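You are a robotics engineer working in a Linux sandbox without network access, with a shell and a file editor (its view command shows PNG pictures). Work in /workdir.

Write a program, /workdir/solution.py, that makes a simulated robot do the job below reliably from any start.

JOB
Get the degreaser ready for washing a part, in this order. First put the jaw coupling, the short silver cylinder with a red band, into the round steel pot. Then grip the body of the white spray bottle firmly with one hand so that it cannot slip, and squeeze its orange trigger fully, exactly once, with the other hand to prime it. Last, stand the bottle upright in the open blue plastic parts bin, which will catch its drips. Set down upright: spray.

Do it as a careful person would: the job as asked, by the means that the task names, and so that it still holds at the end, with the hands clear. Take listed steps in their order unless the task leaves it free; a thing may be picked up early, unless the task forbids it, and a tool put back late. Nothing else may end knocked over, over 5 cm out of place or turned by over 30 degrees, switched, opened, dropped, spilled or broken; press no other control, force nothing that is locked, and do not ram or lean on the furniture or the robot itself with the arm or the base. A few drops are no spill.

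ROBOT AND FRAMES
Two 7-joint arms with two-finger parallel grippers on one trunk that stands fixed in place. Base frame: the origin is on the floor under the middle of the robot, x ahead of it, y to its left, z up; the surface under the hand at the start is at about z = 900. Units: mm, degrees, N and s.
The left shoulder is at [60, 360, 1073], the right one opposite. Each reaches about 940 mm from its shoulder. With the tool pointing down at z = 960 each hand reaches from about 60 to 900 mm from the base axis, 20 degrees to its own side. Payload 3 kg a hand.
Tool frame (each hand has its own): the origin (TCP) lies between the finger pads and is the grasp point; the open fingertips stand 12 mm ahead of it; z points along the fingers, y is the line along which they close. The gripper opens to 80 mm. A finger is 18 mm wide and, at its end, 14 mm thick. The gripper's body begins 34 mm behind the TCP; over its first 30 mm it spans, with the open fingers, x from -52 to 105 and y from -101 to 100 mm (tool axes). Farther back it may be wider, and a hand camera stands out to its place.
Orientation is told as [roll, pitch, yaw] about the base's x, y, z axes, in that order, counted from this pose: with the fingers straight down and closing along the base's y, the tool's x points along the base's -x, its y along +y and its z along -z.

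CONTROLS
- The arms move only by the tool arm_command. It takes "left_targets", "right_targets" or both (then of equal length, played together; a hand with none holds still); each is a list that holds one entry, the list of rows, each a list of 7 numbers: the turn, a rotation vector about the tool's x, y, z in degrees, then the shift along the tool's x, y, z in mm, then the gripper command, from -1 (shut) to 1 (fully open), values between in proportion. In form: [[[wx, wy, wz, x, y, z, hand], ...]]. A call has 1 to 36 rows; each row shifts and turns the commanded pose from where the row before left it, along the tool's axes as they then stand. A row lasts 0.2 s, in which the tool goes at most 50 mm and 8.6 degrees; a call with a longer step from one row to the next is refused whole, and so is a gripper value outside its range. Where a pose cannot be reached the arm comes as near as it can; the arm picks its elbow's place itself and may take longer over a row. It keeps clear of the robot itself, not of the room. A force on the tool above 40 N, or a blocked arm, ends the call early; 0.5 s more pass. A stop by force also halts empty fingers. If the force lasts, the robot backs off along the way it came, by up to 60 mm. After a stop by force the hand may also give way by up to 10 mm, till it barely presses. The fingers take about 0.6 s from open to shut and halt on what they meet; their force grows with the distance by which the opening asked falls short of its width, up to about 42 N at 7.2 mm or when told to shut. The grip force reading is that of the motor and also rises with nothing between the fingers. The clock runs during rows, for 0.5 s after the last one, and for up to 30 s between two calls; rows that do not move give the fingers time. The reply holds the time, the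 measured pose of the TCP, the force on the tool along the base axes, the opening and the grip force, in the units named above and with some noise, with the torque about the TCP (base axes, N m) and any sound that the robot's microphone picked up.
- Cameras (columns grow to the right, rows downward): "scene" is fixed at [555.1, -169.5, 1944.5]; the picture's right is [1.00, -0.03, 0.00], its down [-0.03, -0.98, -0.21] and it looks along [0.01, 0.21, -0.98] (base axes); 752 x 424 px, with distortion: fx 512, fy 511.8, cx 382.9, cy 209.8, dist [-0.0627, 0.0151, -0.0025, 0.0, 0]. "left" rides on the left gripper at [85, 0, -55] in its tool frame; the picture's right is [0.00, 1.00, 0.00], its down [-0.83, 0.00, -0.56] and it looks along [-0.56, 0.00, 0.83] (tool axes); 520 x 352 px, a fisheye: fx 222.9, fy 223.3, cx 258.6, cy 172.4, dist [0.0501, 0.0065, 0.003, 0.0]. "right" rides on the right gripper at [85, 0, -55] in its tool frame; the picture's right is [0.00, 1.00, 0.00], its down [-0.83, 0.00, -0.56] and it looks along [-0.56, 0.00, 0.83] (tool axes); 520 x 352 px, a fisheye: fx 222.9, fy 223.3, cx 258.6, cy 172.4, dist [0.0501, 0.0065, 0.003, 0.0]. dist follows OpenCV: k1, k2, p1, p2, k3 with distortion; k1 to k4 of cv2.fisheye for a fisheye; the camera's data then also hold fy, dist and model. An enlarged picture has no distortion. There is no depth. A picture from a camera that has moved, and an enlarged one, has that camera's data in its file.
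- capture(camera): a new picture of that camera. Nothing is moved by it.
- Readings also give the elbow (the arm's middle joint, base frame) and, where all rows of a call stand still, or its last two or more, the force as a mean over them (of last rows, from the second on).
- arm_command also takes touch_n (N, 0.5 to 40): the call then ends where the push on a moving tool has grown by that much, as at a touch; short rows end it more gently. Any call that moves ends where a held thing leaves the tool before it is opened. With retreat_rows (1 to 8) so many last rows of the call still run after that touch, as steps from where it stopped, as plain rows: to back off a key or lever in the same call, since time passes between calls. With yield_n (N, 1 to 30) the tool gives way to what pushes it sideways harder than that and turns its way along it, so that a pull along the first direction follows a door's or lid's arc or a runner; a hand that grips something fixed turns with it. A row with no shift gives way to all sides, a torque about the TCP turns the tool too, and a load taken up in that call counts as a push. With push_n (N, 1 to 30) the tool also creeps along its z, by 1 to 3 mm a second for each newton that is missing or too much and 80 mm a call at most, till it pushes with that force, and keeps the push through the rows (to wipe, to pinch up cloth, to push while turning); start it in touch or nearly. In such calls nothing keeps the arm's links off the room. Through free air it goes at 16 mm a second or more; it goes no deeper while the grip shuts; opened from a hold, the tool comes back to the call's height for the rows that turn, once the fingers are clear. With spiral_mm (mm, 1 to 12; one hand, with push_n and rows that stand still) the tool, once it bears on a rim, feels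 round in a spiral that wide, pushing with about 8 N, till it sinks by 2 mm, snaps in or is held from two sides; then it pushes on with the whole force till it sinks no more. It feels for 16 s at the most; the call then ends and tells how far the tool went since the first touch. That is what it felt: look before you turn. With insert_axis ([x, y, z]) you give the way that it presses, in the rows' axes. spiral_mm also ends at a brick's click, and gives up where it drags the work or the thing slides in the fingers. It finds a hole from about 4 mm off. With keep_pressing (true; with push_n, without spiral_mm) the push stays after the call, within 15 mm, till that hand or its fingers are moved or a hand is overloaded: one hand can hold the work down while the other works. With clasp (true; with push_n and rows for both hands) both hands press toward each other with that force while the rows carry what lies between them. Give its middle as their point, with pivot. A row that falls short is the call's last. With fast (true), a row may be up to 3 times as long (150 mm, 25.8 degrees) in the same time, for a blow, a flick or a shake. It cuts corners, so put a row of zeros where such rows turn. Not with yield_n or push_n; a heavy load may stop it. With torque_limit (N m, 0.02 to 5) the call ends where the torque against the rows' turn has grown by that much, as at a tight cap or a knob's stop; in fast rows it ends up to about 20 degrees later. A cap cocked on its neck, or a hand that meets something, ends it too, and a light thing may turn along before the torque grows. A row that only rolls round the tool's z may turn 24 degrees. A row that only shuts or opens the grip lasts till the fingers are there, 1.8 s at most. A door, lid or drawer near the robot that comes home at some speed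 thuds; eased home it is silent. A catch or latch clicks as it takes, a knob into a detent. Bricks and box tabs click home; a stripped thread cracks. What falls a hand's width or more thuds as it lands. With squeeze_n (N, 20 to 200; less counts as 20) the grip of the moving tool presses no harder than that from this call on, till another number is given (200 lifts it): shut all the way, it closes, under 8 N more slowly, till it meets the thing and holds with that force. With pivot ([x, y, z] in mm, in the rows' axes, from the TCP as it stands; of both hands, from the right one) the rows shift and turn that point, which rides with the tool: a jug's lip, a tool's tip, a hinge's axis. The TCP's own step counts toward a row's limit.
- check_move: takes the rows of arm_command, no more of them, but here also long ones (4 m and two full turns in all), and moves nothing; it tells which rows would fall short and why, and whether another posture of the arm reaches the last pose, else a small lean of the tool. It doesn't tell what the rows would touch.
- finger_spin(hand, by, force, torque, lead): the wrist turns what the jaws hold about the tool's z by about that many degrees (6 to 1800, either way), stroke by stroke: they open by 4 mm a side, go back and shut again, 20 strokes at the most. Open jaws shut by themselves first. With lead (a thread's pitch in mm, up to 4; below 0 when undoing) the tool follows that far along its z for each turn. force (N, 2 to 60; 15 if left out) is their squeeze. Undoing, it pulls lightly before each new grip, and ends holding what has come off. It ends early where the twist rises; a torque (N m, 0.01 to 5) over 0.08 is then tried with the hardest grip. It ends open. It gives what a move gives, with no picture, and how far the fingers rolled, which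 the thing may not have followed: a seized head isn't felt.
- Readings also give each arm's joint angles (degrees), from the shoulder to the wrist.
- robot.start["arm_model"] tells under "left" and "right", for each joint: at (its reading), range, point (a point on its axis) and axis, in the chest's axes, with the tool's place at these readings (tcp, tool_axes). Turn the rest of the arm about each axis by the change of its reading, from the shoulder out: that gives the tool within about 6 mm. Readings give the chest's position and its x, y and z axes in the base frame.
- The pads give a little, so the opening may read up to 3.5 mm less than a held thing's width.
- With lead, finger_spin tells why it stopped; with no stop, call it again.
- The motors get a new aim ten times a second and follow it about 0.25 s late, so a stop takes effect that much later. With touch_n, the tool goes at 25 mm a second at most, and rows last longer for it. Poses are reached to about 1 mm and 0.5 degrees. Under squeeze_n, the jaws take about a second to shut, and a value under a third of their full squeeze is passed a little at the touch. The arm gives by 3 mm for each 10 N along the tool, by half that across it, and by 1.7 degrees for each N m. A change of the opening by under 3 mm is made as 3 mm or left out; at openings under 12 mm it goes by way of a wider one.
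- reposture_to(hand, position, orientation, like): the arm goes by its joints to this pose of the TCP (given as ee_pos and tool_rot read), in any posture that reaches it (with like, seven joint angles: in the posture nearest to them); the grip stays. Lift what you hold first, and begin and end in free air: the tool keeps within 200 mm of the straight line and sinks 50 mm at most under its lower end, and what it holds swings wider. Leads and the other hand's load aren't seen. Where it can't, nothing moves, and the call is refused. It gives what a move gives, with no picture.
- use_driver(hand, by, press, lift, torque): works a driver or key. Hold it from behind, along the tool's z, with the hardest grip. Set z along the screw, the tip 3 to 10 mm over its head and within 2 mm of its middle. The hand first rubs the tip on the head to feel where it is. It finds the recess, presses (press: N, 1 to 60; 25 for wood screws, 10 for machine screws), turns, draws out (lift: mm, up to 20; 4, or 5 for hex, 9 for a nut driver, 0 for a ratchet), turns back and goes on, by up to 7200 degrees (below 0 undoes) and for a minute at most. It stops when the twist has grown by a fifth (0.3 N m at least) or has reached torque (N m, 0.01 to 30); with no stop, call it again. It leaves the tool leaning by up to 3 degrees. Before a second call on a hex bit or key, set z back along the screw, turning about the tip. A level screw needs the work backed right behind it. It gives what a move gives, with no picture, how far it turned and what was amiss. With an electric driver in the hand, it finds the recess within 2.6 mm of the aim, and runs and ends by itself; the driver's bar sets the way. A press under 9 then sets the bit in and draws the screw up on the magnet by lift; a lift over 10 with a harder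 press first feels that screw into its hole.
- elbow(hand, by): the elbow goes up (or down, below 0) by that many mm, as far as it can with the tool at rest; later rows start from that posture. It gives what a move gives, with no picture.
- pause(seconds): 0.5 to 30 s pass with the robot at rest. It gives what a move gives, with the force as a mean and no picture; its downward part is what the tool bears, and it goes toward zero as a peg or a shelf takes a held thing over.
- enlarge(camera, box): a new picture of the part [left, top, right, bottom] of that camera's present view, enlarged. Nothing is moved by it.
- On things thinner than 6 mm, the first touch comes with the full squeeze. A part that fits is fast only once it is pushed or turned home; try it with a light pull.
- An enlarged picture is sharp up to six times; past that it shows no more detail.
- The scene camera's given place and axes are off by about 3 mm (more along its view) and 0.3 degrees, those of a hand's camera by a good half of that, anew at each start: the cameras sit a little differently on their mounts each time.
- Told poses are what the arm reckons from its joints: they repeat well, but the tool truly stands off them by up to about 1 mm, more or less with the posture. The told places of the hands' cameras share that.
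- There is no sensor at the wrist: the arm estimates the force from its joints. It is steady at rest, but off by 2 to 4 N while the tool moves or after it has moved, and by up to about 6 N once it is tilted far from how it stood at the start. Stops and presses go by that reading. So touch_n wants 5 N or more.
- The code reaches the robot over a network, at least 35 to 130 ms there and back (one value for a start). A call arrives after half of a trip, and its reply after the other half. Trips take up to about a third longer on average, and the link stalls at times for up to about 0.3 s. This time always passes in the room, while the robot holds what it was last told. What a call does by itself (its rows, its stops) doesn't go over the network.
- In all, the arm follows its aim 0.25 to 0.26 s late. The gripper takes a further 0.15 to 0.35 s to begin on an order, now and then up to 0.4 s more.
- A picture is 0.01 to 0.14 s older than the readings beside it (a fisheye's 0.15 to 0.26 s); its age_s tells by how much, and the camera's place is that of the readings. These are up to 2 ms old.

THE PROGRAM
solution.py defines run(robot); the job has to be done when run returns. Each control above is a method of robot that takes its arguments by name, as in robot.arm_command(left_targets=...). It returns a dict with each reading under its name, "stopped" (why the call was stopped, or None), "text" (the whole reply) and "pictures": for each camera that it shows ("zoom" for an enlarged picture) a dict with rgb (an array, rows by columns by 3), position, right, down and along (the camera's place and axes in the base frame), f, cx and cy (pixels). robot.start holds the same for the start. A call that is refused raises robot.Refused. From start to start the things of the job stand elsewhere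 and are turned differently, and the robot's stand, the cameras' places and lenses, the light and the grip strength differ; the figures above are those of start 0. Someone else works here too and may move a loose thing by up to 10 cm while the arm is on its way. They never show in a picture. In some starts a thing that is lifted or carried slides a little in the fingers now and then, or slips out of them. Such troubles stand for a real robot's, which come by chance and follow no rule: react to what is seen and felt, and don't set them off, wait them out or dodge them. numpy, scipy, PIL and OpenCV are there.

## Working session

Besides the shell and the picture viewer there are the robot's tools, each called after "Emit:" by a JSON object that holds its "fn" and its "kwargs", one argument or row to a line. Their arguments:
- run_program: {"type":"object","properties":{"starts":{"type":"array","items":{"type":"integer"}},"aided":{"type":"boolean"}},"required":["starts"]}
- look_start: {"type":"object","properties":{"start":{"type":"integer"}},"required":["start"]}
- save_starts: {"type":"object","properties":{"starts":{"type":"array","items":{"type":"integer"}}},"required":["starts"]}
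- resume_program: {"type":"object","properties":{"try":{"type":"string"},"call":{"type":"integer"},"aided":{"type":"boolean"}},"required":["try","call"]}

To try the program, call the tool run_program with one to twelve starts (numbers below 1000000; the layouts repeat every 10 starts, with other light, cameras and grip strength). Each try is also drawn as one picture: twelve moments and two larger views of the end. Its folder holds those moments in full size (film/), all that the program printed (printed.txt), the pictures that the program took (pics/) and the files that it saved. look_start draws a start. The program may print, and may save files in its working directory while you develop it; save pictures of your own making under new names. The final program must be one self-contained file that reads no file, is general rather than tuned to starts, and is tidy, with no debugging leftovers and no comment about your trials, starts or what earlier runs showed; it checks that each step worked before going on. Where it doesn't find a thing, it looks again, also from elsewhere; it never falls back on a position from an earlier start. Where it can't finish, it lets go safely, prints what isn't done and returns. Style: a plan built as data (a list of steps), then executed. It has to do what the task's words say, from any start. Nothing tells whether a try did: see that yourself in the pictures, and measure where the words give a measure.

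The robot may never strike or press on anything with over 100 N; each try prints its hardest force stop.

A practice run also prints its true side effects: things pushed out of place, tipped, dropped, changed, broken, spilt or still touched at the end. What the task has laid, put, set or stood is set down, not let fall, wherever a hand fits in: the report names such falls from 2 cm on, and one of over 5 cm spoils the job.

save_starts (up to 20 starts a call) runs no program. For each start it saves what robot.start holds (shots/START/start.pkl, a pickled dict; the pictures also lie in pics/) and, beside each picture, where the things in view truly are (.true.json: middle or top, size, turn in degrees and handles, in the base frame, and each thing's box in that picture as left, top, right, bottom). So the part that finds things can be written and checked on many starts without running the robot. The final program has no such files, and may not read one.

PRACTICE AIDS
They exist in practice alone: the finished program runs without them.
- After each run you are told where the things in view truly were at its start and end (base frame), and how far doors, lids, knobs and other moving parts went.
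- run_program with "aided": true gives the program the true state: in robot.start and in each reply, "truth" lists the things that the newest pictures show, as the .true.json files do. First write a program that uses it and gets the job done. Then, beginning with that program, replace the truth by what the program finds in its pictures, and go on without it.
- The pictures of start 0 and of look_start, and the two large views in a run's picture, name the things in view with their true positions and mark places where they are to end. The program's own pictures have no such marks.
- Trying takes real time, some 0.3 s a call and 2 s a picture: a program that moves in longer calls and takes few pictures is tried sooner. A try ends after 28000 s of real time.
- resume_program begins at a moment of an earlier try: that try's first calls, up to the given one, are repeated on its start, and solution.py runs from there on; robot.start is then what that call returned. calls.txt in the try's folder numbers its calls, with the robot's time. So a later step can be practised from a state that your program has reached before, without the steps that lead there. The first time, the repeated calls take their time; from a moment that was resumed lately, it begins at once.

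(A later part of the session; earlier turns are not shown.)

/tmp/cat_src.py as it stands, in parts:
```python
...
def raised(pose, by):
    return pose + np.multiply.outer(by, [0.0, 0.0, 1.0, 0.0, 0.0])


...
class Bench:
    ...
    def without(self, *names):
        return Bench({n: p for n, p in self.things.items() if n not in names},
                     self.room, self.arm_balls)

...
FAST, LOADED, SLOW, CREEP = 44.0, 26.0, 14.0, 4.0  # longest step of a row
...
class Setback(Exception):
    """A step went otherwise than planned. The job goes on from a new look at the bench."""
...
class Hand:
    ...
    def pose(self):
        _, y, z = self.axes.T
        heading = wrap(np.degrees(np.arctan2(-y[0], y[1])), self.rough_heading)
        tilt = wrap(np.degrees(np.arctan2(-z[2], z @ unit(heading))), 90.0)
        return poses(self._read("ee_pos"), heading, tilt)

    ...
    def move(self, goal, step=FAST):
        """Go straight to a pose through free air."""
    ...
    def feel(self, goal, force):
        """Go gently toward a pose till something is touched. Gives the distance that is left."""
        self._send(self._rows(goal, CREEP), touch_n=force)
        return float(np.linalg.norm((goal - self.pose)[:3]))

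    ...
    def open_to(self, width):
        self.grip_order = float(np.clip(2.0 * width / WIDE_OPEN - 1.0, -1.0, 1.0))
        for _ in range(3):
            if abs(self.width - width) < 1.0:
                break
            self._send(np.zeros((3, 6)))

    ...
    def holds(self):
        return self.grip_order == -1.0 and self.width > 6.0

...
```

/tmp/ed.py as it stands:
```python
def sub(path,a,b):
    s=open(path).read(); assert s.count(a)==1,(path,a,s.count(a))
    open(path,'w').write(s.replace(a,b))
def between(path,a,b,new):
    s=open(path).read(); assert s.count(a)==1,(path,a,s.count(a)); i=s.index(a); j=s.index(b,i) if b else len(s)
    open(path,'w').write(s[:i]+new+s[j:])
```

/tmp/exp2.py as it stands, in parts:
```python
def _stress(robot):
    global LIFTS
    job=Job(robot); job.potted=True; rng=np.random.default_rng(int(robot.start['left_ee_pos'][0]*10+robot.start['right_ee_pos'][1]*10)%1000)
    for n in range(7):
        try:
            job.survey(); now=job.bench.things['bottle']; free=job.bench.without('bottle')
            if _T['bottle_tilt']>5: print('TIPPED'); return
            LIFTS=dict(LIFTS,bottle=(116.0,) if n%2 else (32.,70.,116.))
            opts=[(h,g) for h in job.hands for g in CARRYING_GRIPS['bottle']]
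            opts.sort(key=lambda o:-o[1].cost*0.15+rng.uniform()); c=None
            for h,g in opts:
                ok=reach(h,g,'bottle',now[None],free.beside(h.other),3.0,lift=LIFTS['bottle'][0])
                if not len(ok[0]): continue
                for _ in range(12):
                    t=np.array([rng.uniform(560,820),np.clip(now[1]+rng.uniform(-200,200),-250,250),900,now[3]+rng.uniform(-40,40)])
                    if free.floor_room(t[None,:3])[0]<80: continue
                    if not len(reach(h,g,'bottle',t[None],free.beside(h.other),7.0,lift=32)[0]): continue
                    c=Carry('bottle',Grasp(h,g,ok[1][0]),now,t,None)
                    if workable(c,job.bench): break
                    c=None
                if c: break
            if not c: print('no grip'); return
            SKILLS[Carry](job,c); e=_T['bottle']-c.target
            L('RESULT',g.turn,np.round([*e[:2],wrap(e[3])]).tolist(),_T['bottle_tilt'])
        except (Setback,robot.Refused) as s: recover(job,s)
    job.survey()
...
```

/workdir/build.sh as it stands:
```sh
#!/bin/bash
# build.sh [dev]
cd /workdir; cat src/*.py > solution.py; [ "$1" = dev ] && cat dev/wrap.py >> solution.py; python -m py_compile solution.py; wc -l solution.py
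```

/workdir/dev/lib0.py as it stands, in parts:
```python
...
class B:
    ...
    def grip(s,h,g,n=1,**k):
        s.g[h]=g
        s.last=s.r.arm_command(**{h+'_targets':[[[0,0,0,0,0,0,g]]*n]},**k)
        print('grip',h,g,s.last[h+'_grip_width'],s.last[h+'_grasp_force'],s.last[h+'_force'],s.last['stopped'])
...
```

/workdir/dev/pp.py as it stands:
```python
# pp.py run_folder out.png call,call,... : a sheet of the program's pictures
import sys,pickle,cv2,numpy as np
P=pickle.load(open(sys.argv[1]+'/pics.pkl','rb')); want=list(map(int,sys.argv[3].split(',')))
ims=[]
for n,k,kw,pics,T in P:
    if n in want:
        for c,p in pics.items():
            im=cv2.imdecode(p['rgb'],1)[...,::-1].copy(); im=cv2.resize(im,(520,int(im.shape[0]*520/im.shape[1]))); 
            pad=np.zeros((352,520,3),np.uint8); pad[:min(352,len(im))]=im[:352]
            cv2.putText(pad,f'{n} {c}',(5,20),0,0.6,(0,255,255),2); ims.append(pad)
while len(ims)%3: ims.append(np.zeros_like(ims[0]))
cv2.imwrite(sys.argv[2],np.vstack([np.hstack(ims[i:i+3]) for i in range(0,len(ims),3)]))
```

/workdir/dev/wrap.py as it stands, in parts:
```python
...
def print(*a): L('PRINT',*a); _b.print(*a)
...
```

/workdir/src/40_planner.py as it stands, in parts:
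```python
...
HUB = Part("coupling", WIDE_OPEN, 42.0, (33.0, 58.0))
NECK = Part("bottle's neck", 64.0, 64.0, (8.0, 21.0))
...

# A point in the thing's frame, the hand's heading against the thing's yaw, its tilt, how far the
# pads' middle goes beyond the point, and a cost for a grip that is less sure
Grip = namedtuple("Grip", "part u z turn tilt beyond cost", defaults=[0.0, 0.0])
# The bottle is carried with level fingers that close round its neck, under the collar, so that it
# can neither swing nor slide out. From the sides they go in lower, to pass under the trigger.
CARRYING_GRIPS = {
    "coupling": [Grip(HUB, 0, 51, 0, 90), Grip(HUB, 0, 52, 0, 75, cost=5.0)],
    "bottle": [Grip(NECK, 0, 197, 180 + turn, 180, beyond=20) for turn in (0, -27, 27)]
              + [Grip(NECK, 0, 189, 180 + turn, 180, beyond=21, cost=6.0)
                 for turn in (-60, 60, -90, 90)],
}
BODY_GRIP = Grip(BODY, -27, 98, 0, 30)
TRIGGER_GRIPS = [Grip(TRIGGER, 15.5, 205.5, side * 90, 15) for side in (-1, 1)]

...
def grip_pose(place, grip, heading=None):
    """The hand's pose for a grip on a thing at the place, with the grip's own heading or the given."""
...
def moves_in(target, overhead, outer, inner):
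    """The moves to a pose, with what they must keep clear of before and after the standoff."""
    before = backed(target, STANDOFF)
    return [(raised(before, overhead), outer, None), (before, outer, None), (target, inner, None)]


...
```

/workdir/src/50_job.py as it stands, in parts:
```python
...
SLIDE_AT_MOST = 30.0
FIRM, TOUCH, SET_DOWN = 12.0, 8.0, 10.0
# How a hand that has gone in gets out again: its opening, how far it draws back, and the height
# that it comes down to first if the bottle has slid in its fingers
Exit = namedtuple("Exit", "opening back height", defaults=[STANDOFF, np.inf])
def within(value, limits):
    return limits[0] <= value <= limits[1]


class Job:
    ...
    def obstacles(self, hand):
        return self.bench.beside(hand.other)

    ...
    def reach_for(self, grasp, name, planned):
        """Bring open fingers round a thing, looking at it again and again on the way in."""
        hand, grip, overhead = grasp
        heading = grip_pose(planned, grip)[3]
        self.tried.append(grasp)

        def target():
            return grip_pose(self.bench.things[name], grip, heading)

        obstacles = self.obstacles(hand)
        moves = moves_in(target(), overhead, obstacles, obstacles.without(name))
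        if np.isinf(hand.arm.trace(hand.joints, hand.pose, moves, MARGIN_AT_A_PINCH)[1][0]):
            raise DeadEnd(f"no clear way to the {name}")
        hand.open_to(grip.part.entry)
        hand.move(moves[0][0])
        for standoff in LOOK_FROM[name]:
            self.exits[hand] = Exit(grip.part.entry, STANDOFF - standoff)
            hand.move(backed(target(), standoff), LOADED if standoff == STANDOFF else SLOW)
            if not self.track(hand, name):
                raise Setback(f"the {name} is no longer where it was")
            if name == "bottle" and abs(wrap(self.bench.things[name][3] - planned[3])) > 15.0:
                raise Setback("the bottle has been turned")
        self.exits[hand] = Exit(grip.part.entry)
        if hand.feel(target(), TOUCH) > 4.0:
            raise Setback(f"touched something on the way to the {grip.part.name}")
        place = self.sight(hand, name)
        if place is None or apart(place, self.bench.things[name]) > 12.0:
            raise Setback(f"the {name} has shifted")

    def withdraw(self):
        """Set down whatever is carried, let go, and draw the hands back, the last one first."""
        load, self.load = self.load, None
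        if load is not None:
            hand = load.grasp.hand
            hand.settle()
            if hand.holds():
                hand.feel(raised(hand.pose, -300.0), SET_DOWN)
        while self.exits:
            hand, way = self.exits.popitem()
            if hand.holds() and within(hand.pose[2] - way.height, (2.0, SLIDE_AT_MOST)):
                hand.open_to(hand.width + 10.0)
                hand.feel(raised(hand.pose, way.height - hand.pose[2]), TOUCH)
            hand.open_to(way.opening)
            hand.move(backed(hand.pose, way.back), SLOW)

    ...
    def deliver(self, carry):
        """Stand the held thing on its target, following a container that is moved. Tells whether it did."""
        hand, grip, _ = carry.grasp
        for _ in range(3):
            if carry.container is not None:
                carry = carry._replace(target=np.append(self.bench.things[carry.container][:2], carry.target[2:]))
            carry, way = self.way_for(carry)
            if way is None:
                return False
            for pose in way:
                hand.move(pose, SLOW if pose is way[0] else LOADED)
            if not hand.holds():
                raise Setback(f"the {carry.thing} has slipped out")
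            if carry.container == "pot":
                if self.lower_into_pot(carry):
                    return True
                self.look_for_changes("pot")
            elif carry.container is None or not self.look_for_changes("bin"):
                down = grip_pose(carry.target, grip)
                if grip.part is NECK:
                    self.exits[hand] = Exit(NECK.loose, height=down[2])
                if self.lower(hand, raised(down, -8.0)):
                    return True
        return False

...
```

```bash
cd /workdir && cat > dev/cage.py <<'E'
import sys,re,glob
for f in sorted(sum((glob.glob(f'runs/{p}*/log.txt') for p in sys.argv[1:]),[])):
    out=[];cur=None
    for l in open(f):
        t=l[12:].strip()
        if t.startswith('CARRY bottle'): w=t.split(); cur=[f'{w[2][0]}{int(w[5])-180}']; out.append(cur); k=0
        elif t.startswith(('CARRY','PRIME')): cur=None
        elif cur is None: continue
        elif t.startswith('shut'): cur.append('w'+t.split()[2])
        elif t.startswith('inhand'):
            v=eval(re.search(r'\[.*?\]',t)[0]); k+=1
            if v[3]>2 or k>1: cur.append(str([int(x) for x in v]).replace(' ',''))
        elif t.startswith('RESULT'): cur.append('='+str([int(x) for x in eval(re.search(r'\[.*?\]',t)[0])]).replace(' ',''))
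        elif 'Setback' in t or t.startswith('STOP'): cur.append(t[:60])
    print(f.split('/')[1],' | '.join(' '.join(c) for c in out))
E
python dev/cage.py 023; grep -B8 -A3 "Setback" runs/023_start35/log.txt runs/023_start41/log.txt | cut -d/ -f3 | cut -c9-160
```

```text
023_start13 r-90 w15.4 =[0,2,1] | l90 w16.5 =[2,0,0] | l90 w17.1 =[2,-2,1] | l90 w15.7 =[1,0,0] | l-90 w16.5 =[-1,-2,1] | l-90 w16.0 =[0,-1,2] | r-60 w15.4 =[1,3,3]
023_start22 r-90 w14.3 =[5,7,-1] | r-60 w14.3 =[3,-2,3] | r-90 w14.0 =[2,-2,-1] | r-90 w14.5 =[-1,-1,0]
023_start23 r-90 w16.4 =[1,-1,-1] | r-90 w15.8 =[-1,0,0] | r-90 w16.1 =[-1,-1,-1] | r-90 w16.3 =[-2,-2,0] | l-90 w15.0 =[1,2,-2] | l-90 w15.1 =[1,1,-1] | l-90 w15.3 =[1,1,-1]
023_start26 l-60 w14.4 [15,-3,-54,3] =[0,-6,1] | l-60 w15.5 [16,-3,-55,3] =[2,-7,1] | r90 w15.2 =[0,0,2] | r90 w15.2 =[0,0,2] | r90 w14.8 =[1,1,1] | l-60 w15.2 =[-5,-3,1] | r60 w14.4 =[4,-1,-1]
023_start30 r-90 w15.4 =[3,0,0] | r-60 w14.8 =[-1,6,4] | r-60 w14.8 =[-1,9,3] | l90 w15.9 =[0,-2,-1] | r-90 w15.9 =[0,2,5] | r-90 w15.1 =[5,1,0] | r-60 w15.4 [16,-2,-55,3] =[4,7,3]
023_start34 
023_start35 r-60 w14.4 =[2,0,0] | r-90 w14.0 =[0,1,-2] | r-60 w14.4 =[1,-1,2] | r-90 w14.8 =[0,1,-4] | r-90 w14.0 PRINT Setback: the bottle doesn't stand where it was set dow | r-90 w14.4 =[-1,0,-2] | r60 w14.0 =[-1,3,3]
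023_start37 l-60 w14.9 =[0,-6,0] | l-60 w14.2 =[0,-2,2] | l-60 w14.2 =[1,0,1] | r60 w13.9 =[0,-1,-3] | r90 w14.4 =[-1,0,0] | r60 w13.9 =[0,-4,-2] | r90 w15.1 =[0,0,0]
023_start38 r-60 w14.3 =[3,-3,4] | r60 w14.3 [16,4,-54,3] =[-1,7,-3] | r-90 w16.1 =[2,-3,4] | r60 w14.0 [16,3,-55,3] =[1,4,-4] | r60 w15.0 [17,3,-54,2] =[4,3,-2] | l-90 w17.1 =[0,-2,3] | r60 w14.3 [15,3,-55,3] =[-1,7,-2]
023_start39 r60 w13.8 =[1,1,-3] | r-60 w14.2 =[1,-3,3] | r-60 w14.5 =[2,-3,1] | r-60 w15.0 =[4,-2,1] | r-60 w14.7 =[3,-2,1] | r60 w14.1 [17,3,-54,2] =[1,1,-1] | l-90 w15.9 =[-1,1,-2]
023_start41 r-60 w14.5 =[1,-1,1] | r90 w14.5 PRINT Setback: the bottle doesn't stand where it was set dow | r-90 w14.8 =[3,3,3] | r60 w14.5 =[-1,2,-2] | r-60 w14.6 =[1,0,1] | r-90 w15.0 =[0,2,0] | r60 w14.5 =[-1,2,-2]
023_start44 r-60 w15.7 =[1,4,3] | r-60 w14.4 =[-2,6,2] | r-60 w15.0 =[0,3,3] | l90 w15.7 =[1,2,2] | r-90 w15.8 =[2,1,-1] | r-60 w14.7 =[-1,5,2] | r-60 w14.2 =[1,3,2]
[162   291] track right bottle True [564.0, -250.0, 900.0, 44.0] err [2.6, -0.7, 0.0, 0.2] tilt 0 tcp z 1089.6
[165   294] track right bottle True [564.0, -249.0, 900.0, 43.0] err [1.7, 0.0, 0.0, -1.0] tilt 0 tcp z 1088.2
[166   296] feel right left 0.4 z 1088.9 w 64.4 [-2.3, 0.2, -1.2]
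[168   297] track right bottle True [564.0, -249.0, 900.0, 43.0] err [1.7, 0.5, 0.0, -0.8] tilt 0 tcp z 1088.9
[169   304] shut right 14.0 29.3
[174   313] feel right left 8.6 z 1089.5 w 14.0 [-0.3, 0.1, -2.4]
[176   318] move right [487.0, -209.0, 1090.0, 153.0, 180.0] off 0.4 dq 1.0 w 63.4
[178   319] track right bottle False [570.0, -250.0, 900.0, 63.0] err [76.0, -52.2, 5.0, 1.3] tilt 17 tcp z 1089.5
[178   319] PRINT Setback: the bottle doesn't stand where it was set down
[182   321] changes True [('pot', 'err [-0.1, -4.6, 0.0, 0.0] tilt 0'), ('bottle', 'err [-4.0, -24.7, 5.0, -51.0] tilt 17'), ('bin', 'err [4.7, -3.1, 0.
[183   328] move right [336.0, -150.0, 1161.0, 92.0, 146.0] off 1.4 dq 1.0 w 63.7
[184   332] move right [399.0, -366.0, 1385.0, 29.0, 122.0] off 1.3 dq 0.0 w 63.7

[ 63   106] feel right left 0.5 z 1089.0 w 63.9 [-2.2, -0.9, -0.2]
[ 65   107] track right bottle True [648.0, -252.0, 900.0, -37.0] err [0.8, -0.7, 0.0, 0.4] tilt 0 tcp z 1089.0
[ 66   114]   inhand [18.0, 2.0, -54.0, 0.0] z 1088.9 w 14.5
[ 66   114] shut right 14.5 29.7
[ 67   117] move right [660.0, -238.0, 1205.0, -128.0, 180.0] off 1.2 dq 1.0 w 14.5
[ 70   130] feel right left 8.1 z 1089.1 w 14.3 [-2.7, -0.1, -0.5]
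[ 72   135] move right [589.0, -333.0, 1089.0, -115.0, 180.0] off 1.3 dq 0.0 w 63.6
[ 74   136] track right bottle False [630.0, -251.0, 900.0, -25.0] err [26.3, 85.3, 5.0, -2.5] tilt 17 tcp z 1089.0
[ 74   136] PRINT Setback: the bottle doesn't stand where it was set down
[ 78   138] changes True [('pot', 'err [-1.1, -1.3, 0.0, 0.0] tilt 0'), ('bottle', 'err [-4.2, -31.7, 5.0, 0.0] tilt 17'), ('bin', 'err [1.2, 0.2, 0.0, 
[ 79   149] move right [300.0, -430.0, 1440.0, 0.0, 90.0] off 1.4 dq 1.0 w 63.6
[ 81   152] move right [300.0, -430.0, 1290.0, -0.0, 90.0] off 0.6 dq 0.0 w 63.6
```

```bash
cd /workdir && python dev/pp.py runs/023_start35 /tmp/a.png 168,178,180,182 && python dev/pp.py runs/023_start41 /tmp/b.png 65,74,76,78 && python -c "
import cv2,numpy as np
a,b=cv2.imread('/tmp/a.png'),cv2.imread('/tmp/b.png'); cv2.imwrite('/tmp/a.png',np.vstack([a[:352],b[:352]]))"; sed -n 172,180p runs/023_start35/calls.txt | cut -c1-260; grep -A14 "^\[182" runs/023_start35/log.txt | cut -c1-140
```

```text
172 308.2 s arm_command
173 309.2 s arm_command
174 313.0 s arm_command
175 314.9 s arm_command
176 318.1 s arm_command
177 319.1 s pause
178 319.2 s capture
179 321.1 s pause
180 321.1 s capture
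[182   321] changes True [('pot', 'err [-0.1, -4.6, 0.0, 0.0] tilt 0'), ('bottle', 'err [-4.0, -24.7, 5.0, -51.0] tilt 17'), ('bin', 'err [4
[183   328] move right [336.0, -150.0, 1161.0, 92.0, 146.0] off 1.4 dq 1.0 w 63.7
[184   332] move right [399.0, -366.0, 1385.0, 29.0, 122.0] off 1.3 dq 0.0 w 63.7
[185   334] move right [300.0, -430.0, 1290.0, -0.0, 90.0] off 1.0 dq 1.0 w 63.7
[193   336] survey pot [642.0, 27.0, 900.0, 0.0] err [0.3, -4.2, 0.0, 0.0] tilt 0
[193   336] survey bottle [505.0, -224.0, 900.0, 48.0] err [-0.4, -2.3, 0.0, -0.2] tilt 0
[193   336] survey bin [816.0, 237.0, 900.0, 114.0] err [3.8, -3.1, 0.0, 3.9] tilt 0
[193   336]   cpu 6.3 joints [[-0.0, -52.0, -8.0, 129.0, -6.0, 103.0, -6.0], [-1.0, -52.0, -8.0, 129.0, -6.0, 103.0, -7.0]]
[193   336] CARRY bottle right neck turn 90 tilt 180 over 150 [505.0, -224.0, 900.0, 48.0] -> [665.0, -250.0, 900.0, 42.0] None
[194   351] move right [437.0, -163.0, 1239.0, 138.0, 180.0] off 1.9 dq 1.0 w 63.7
[195   353] move right [437.0, -163.0, 1089.0, 138.0, 180.0] off 0.6 dq 1.0 w 63.7
[197   354] track right bottle True [510.0, -224.0, 900.0, 51.0] err [5.2, -1.5, 0.0, 3.1] tilt 0 tcp z 1089.1
[200   357] track right bottle True [508.0, -222.0, 900.0, 48.0] err [3.1, -0.0, 0.0, -0.2] tilt 0 tcp z 1089.2
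[203   360] track right bottle True [507.0, -222.0, 900.0, 49.0] err [2.5, -0.0, 0.0, 0.5] tilt 0 tcp z 1088.8
[206   362] track right bottle True [507.0, -222.0, 900.0, 48.0] err [2.0, 0.6, 0.0, -0.1] tilt 0 tcp z 1088.9
```

View /tmp/a.png

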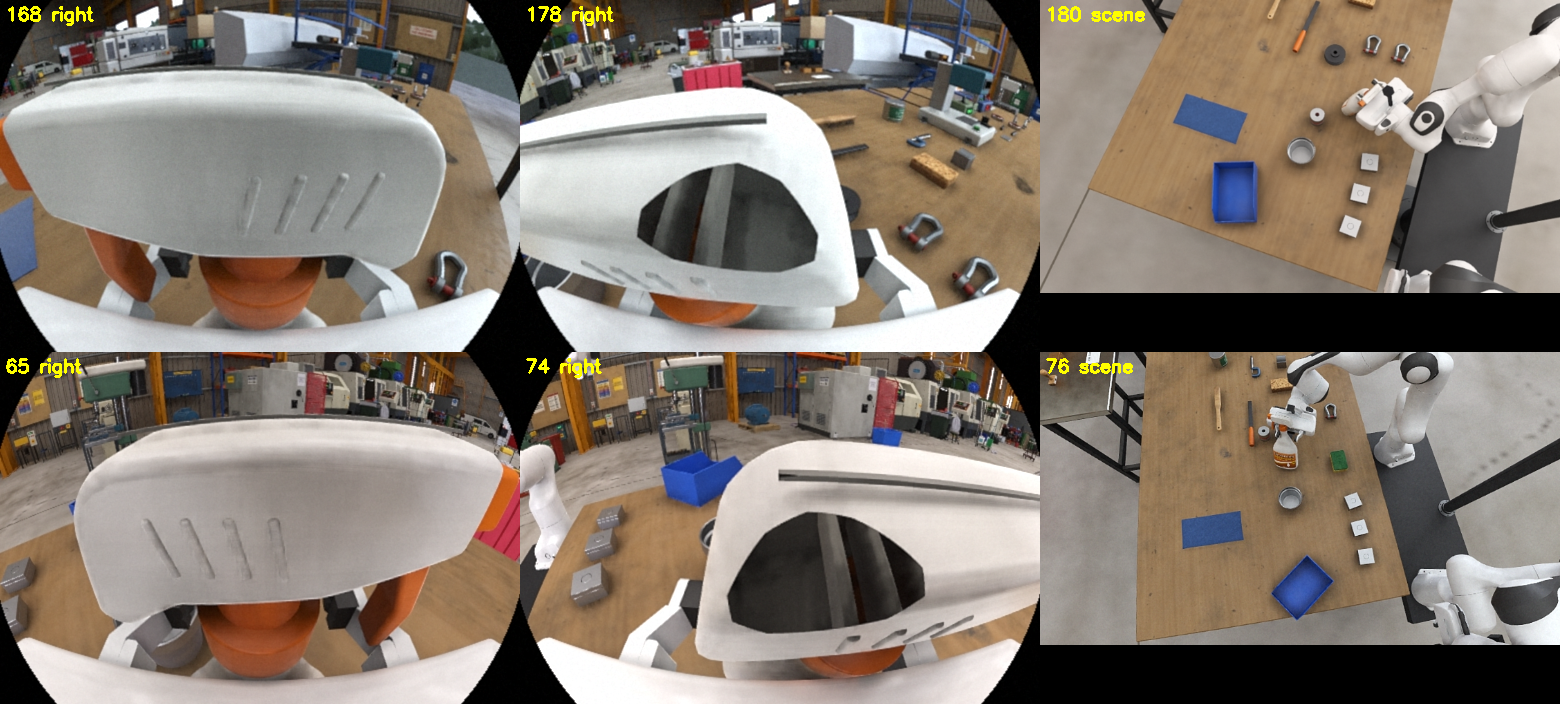

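```bash
cd /workdir && python - <<'E'
import sys; sys.path.insert(0,'/tmp')
from ed import *
p='src/40_planner.py'
between(p,"# A point in the thing's frame, the hand's","BODY_GRIP =",'''# A point in the thing's frame, the hand's heading against the thing's yaw, its tilt, how far the
# pads' middle goes beyond the point, how much lower the fingers go in and out, and a cost for a
# grip that is less sure
Grip = namedtuple("Grip", "part u z turn tilt beyond dip cost", defaults=[0.0, 0.0, 0.0])
# The bottle is carried with level fingers that close round its neck, under the collar, so that it
# can neither swing nor slide out. From the sides they have to pass under the trigger.
CARRYING_GRIPS = {
    "coupling": [Grip(HUB, 0, 51, 0, 90), Grip(HUB, 0, 52, 0, 75, cost=5.0)],
    "bottle": [Grip(NECK, 0, 197, 180 + turn, 180, beyond=20) for turn in (0, -27, 27)]
              + [Grip(NECK, 0, 189, 180 + turn, 180, beyond=20, dip=6, cost=4.0)
                 for turn in (-60, 60, -90, 90)],
}
''')
p='src/50_job.py'
sub(p,'''            return grip_pose(self.bench.things[name], grip, heading)
''','''            return raised(grip_pose(self.bench.things[name], grip, heading), -grip.dip)
''')
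sub(p,'''        moves = moves_in(target(), overhead, obstacles, obstacles.without(name))
        if np.isinf''','''        moves = moves_in(raised(target(), grip.dip), overhead, obstacles, obstacles.without(name))
        if np.isinf''')
sub(p,'''            raise Setback(f"the {name} has shifted")
''','''            raise Setback(f"the {name} has shifted")
        self.exits[hand] = Exit(grip.part.entry, height=hand.pose[2])
        hand.move(raised(hand.pose, grip.dip), CREEP)
''')
sub(p,'''            if hand.holds() and within(hand.pose[2] - way.height, (2.0, SLIDE_AT_MOST)):
                hand.open_to(hand.width + 10.0)
                hand.feel(raised(hand.pose, way.height - hand.pose[2]), TOUCH)
''','''            if within(hand.pose[2] - way.height, (3.0, SLIDE_AT_MOST)):
                hand.open_to(hand.width + 16.0)
                hand.feel(raised(hand.pose, way.height - hand.pose[2]), 2 * TOUCH)
''')
sub(p,"Exit(NECK.loose, height=down[2])","Exit(NECK.loose, height=down[2] - grip.dip)")
sub(p,'''# that it comes down to first if the bottle has slid in its fingers''','''# that it first comes down to, so as not to catch on the bottle's trigger''')
E
sed -n '/def reach_for/,/# ---- Priming/p' src/50_job.py
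```

```text
    def reach_for(self, grasp, name, planned):
        """Bring open fingers round a thing, looking at it again and again on the way in."""
        hand, grip, overhead = grasp
        heading = grip_pose(planned, grip)[3]
        self.tried.append(grasp)

        def target():
            return raised(grip_pose(self.bench.things[name], grip, heading), -grip.dip)

        obstacles = self.obstacles(hand)
        moves = moves_in(raised(target(), grip.dip), overhead, obstacles, obstacles.without(name))
        if np.isinf(hand.arm.trace(hand.joints, hand.pose, moves, MARGIN_AT_A_PINCH)[1][0]):
            raise DeadEnd(f"no clear way to the {name}")
        hand.open_to(grip.part.entry)
        hand.move(moves[0][0])
        for standoff in LOOK_FROM[name]:
            self.exits[hand] = Exit(grip.part.entry, STANDOFF - standoff)
            hand.move(backed(target(), standoff), LOADED if standoff == STANDOFF else SLOW)
            if not self.track(hand, name):
                raise Setback(f"the {name} is no longer where it was")
            if name == "bottle" and abs(wrap(self.bench.things[name][3] - planned[3])) > 15.0:
                raise Setback("the bottle has been turned")
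        self.exits[hand] = Exit(grip.part.entry)
        if hand.feel(target(), TOUCH) > 4.0:
            raise Setback(f"touched something on the way to the {grip.part.name}")
        place = self.sight(hand, name)
        if place is None or apart(place, self.bench.things[name]) > 12.0:
            raise Setback(f"the {name} has shifted")
        self.exits[hand] = Exit(grip.part.entry, height=hand.pose[2])
        hand.move(raised(hand.pose, grip.dip), CREEP)

    def withdraw(self):
        """Set down whatever is carried, let go, and draw the hands back, the last one first."""
        load, self.load = self.load, None
        if load is not None:
            hand = load.grasp.hand
            hand.settle()
            if hand.holds():
                hand.feel(raised(hand.pose, -300.0), SET_DOWN)
        while self.exits:
            hand, way = self.exits.popitem()
            if within(hand.pose[2] - way.height, (3.0, SLIDE_AT_MOST)):
                hand.open_to(hand.width + 16.0)
                hand.feel(raised(hand.pose, way.height - hand.pose[2]), 2 * TOUCH)
            hand.open_to(way.opening)
            hand.move(backed(hand.pose, way.back), SLOW)

    # ---- Carrying ----

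    def seat_coupling(self, hand):
        """While the coupling sits badly in the fingers, turn it on the spot and grip it afresh."""
        start, turns = hand.pose, np.array([40.0, -40.0, 25.0, -25.0, 12.0, -12.0])
        turned = start + np.outer(turns, [0, 0, 0, 1, 0])
        moves = [(turned, self.obstacles(hand).without("coupling"), None)]
        cost = hand.arm.trace(hand.joints, start, moves)[1] - abs(turns) / 5.0
        for _ in range(4):
            if hand.width > COUPLING_SEATED and np.isfinite(cost.min()):
                hand.move(turned[np.argmin(cost)], LOADED)
                hand.open_to(76.0)
                hand.move(start, LOADED)
                hand.shut()

    def way_for(self, carry):
        """The carry, with its target turned if need be, and its waypoints from here; or two Nones."""
        hand = carry.grasp.hand
        for margin, turn in product((0.0, MARGIN_AT_A_PINCH), (0.0, 20.0, -20.0)):
            turned = carry._replace(target=carry.target + [0.0, 0.0, 0.0, turn])
            way = way_over(turned, hand.joints, hand.pose, self.obstacles(hand), margin)
            if way is not None:
                return turned, way
        return None, None

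    def lower(self, hand, goal):
        """Lower a held thing till it touches. Tells whether that was near the goal; if not, it is raised again."""
        start = hand.pose
        if hand.feel(goal, SET_DOWN) < SLIDE_AT_MOST + 8.0 or not hand.holds():
            return True
        hand.move(start, SLOW)
        return False

    def lower_into_pot(self, carry):
        hand, grip, _ = carry.grasp

        def over_pot(height):
            pose = grip_pose(np.append(self.bench.things["pot"][:3], carry.target[3]), grip)
            return raised(pose, height - pose[2])

        rim = TABLE_Z + POT_HEIGHT
        depth = FINGERS_IN_POT - 0.9 * max(hand.width - COUPLING_FLATS, 0.0) - (90.0 - grip.tilt) / 6.0
        for clearance in (18.0, 12.0):
            if not self.track(hand, "pot"):
                hand.move(raised(hand.pose, grip_pose(carry.target, grip)[2] + LIFTS["coupling"][0] - hand.pose[2]), SLOW)
                return False
            hand.move(over_pot(rim + COUPLING_HEIGHT + clearance), SLOW)
        return self.lower(hand, over_pot(rim - depth))

    def deliver(self, carry):
        """Stand the held thing on its target, following a container that is moved. Tells whether it did."""
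        hand, grip, _ = carry.grasp
        for _ in range(3):
            if carry.container is not None:
                carry = carry._replace(target=np.append(self.bench.things[carry.container][:2], carry.target[2:]))
            carry, way = self.way_for(carry)
            if way is None:
                return False
            for pose in way:
                hand.move(pose, SLOW if pose is way[0] else LOADED)
            if not hand.holds():
                raise Setback(f"the {carry.thing} has slipped out")
            if carry.container == "pot":
                if self.lower_into_pot(carry):
                    return True
                self.look_for_changes("pot")
            elif carry.container is None or not self.look_for_changes("bin"):
                down = grip_pose(carry.target, grip)
                if grip.part is NECK:
                    self.exits[hand] = Exit(NECK.loose, height=down[2] - grip.dip)
                if self.lower(hand, raised(down, -8.0)):
                    return True
        return False

    def carry(self, carry):
        (hand, grip, _), name = carry.grasp, carry.thing
        self.reach_for(carry.grasp, name, carry.source)
        hand.shut()
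        if name == "coupling":
            self.seat_coupling(hand)
        if not within(hand.width, grip.part.widths):
            raise Setback(f"the {grip.part.name} isn't between the fingers")
        source = np.append(self.bench.things[name][:3], carry.source[3])
        if self.way_for(carry)[1] is None:
            raise DeadEnd(f"no clear way on with the {name}")
        self.load, self.exits[hand] = carry, Exit(max(grip.part.loose, hand.width + 4.0))
        if not self.deliver(carry):
            self.deliver(carry._replace(target=source, container=None))
            raise Setback(f"the {name} couldn't be set down where it was meant to go")
        if not hand.holds():
            raise Setback(f"the {name} has slipped out")
        self.load = None
        self.bench.things[name] = held_place(hand.pose, grip)
        self.bench.things[name][2] = carry.target[2]
        self.withdraw()
        if not self.track(hand, name):
            raise Setback(f"the {name} doesn't stand where it was set down")
        if carry.container == "pot":
            self.potted = self.track(hand, "pot") and apart(self.bench.things["pot"], self.bench.things[name]) < IN_POT

    # ---- Priming ----
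```

```bash
cd /workdir && sed -i 's/opts.sort(key=lambda o:-o\[1\].cost\*0.15+rng.uniform())/opts.sort(key=lambda o:-{90:0.7,60:0.1,27:0.3,0:0.3}[abs(o[1].turn-180)]+rng.uniform())/; s/for n in range(7)/for n in range(8)/' /tmp/exp2.py && ./build.sh dev && cat /tmp/exp2.py >> solution.py
```

```text
1533 solution.py
```

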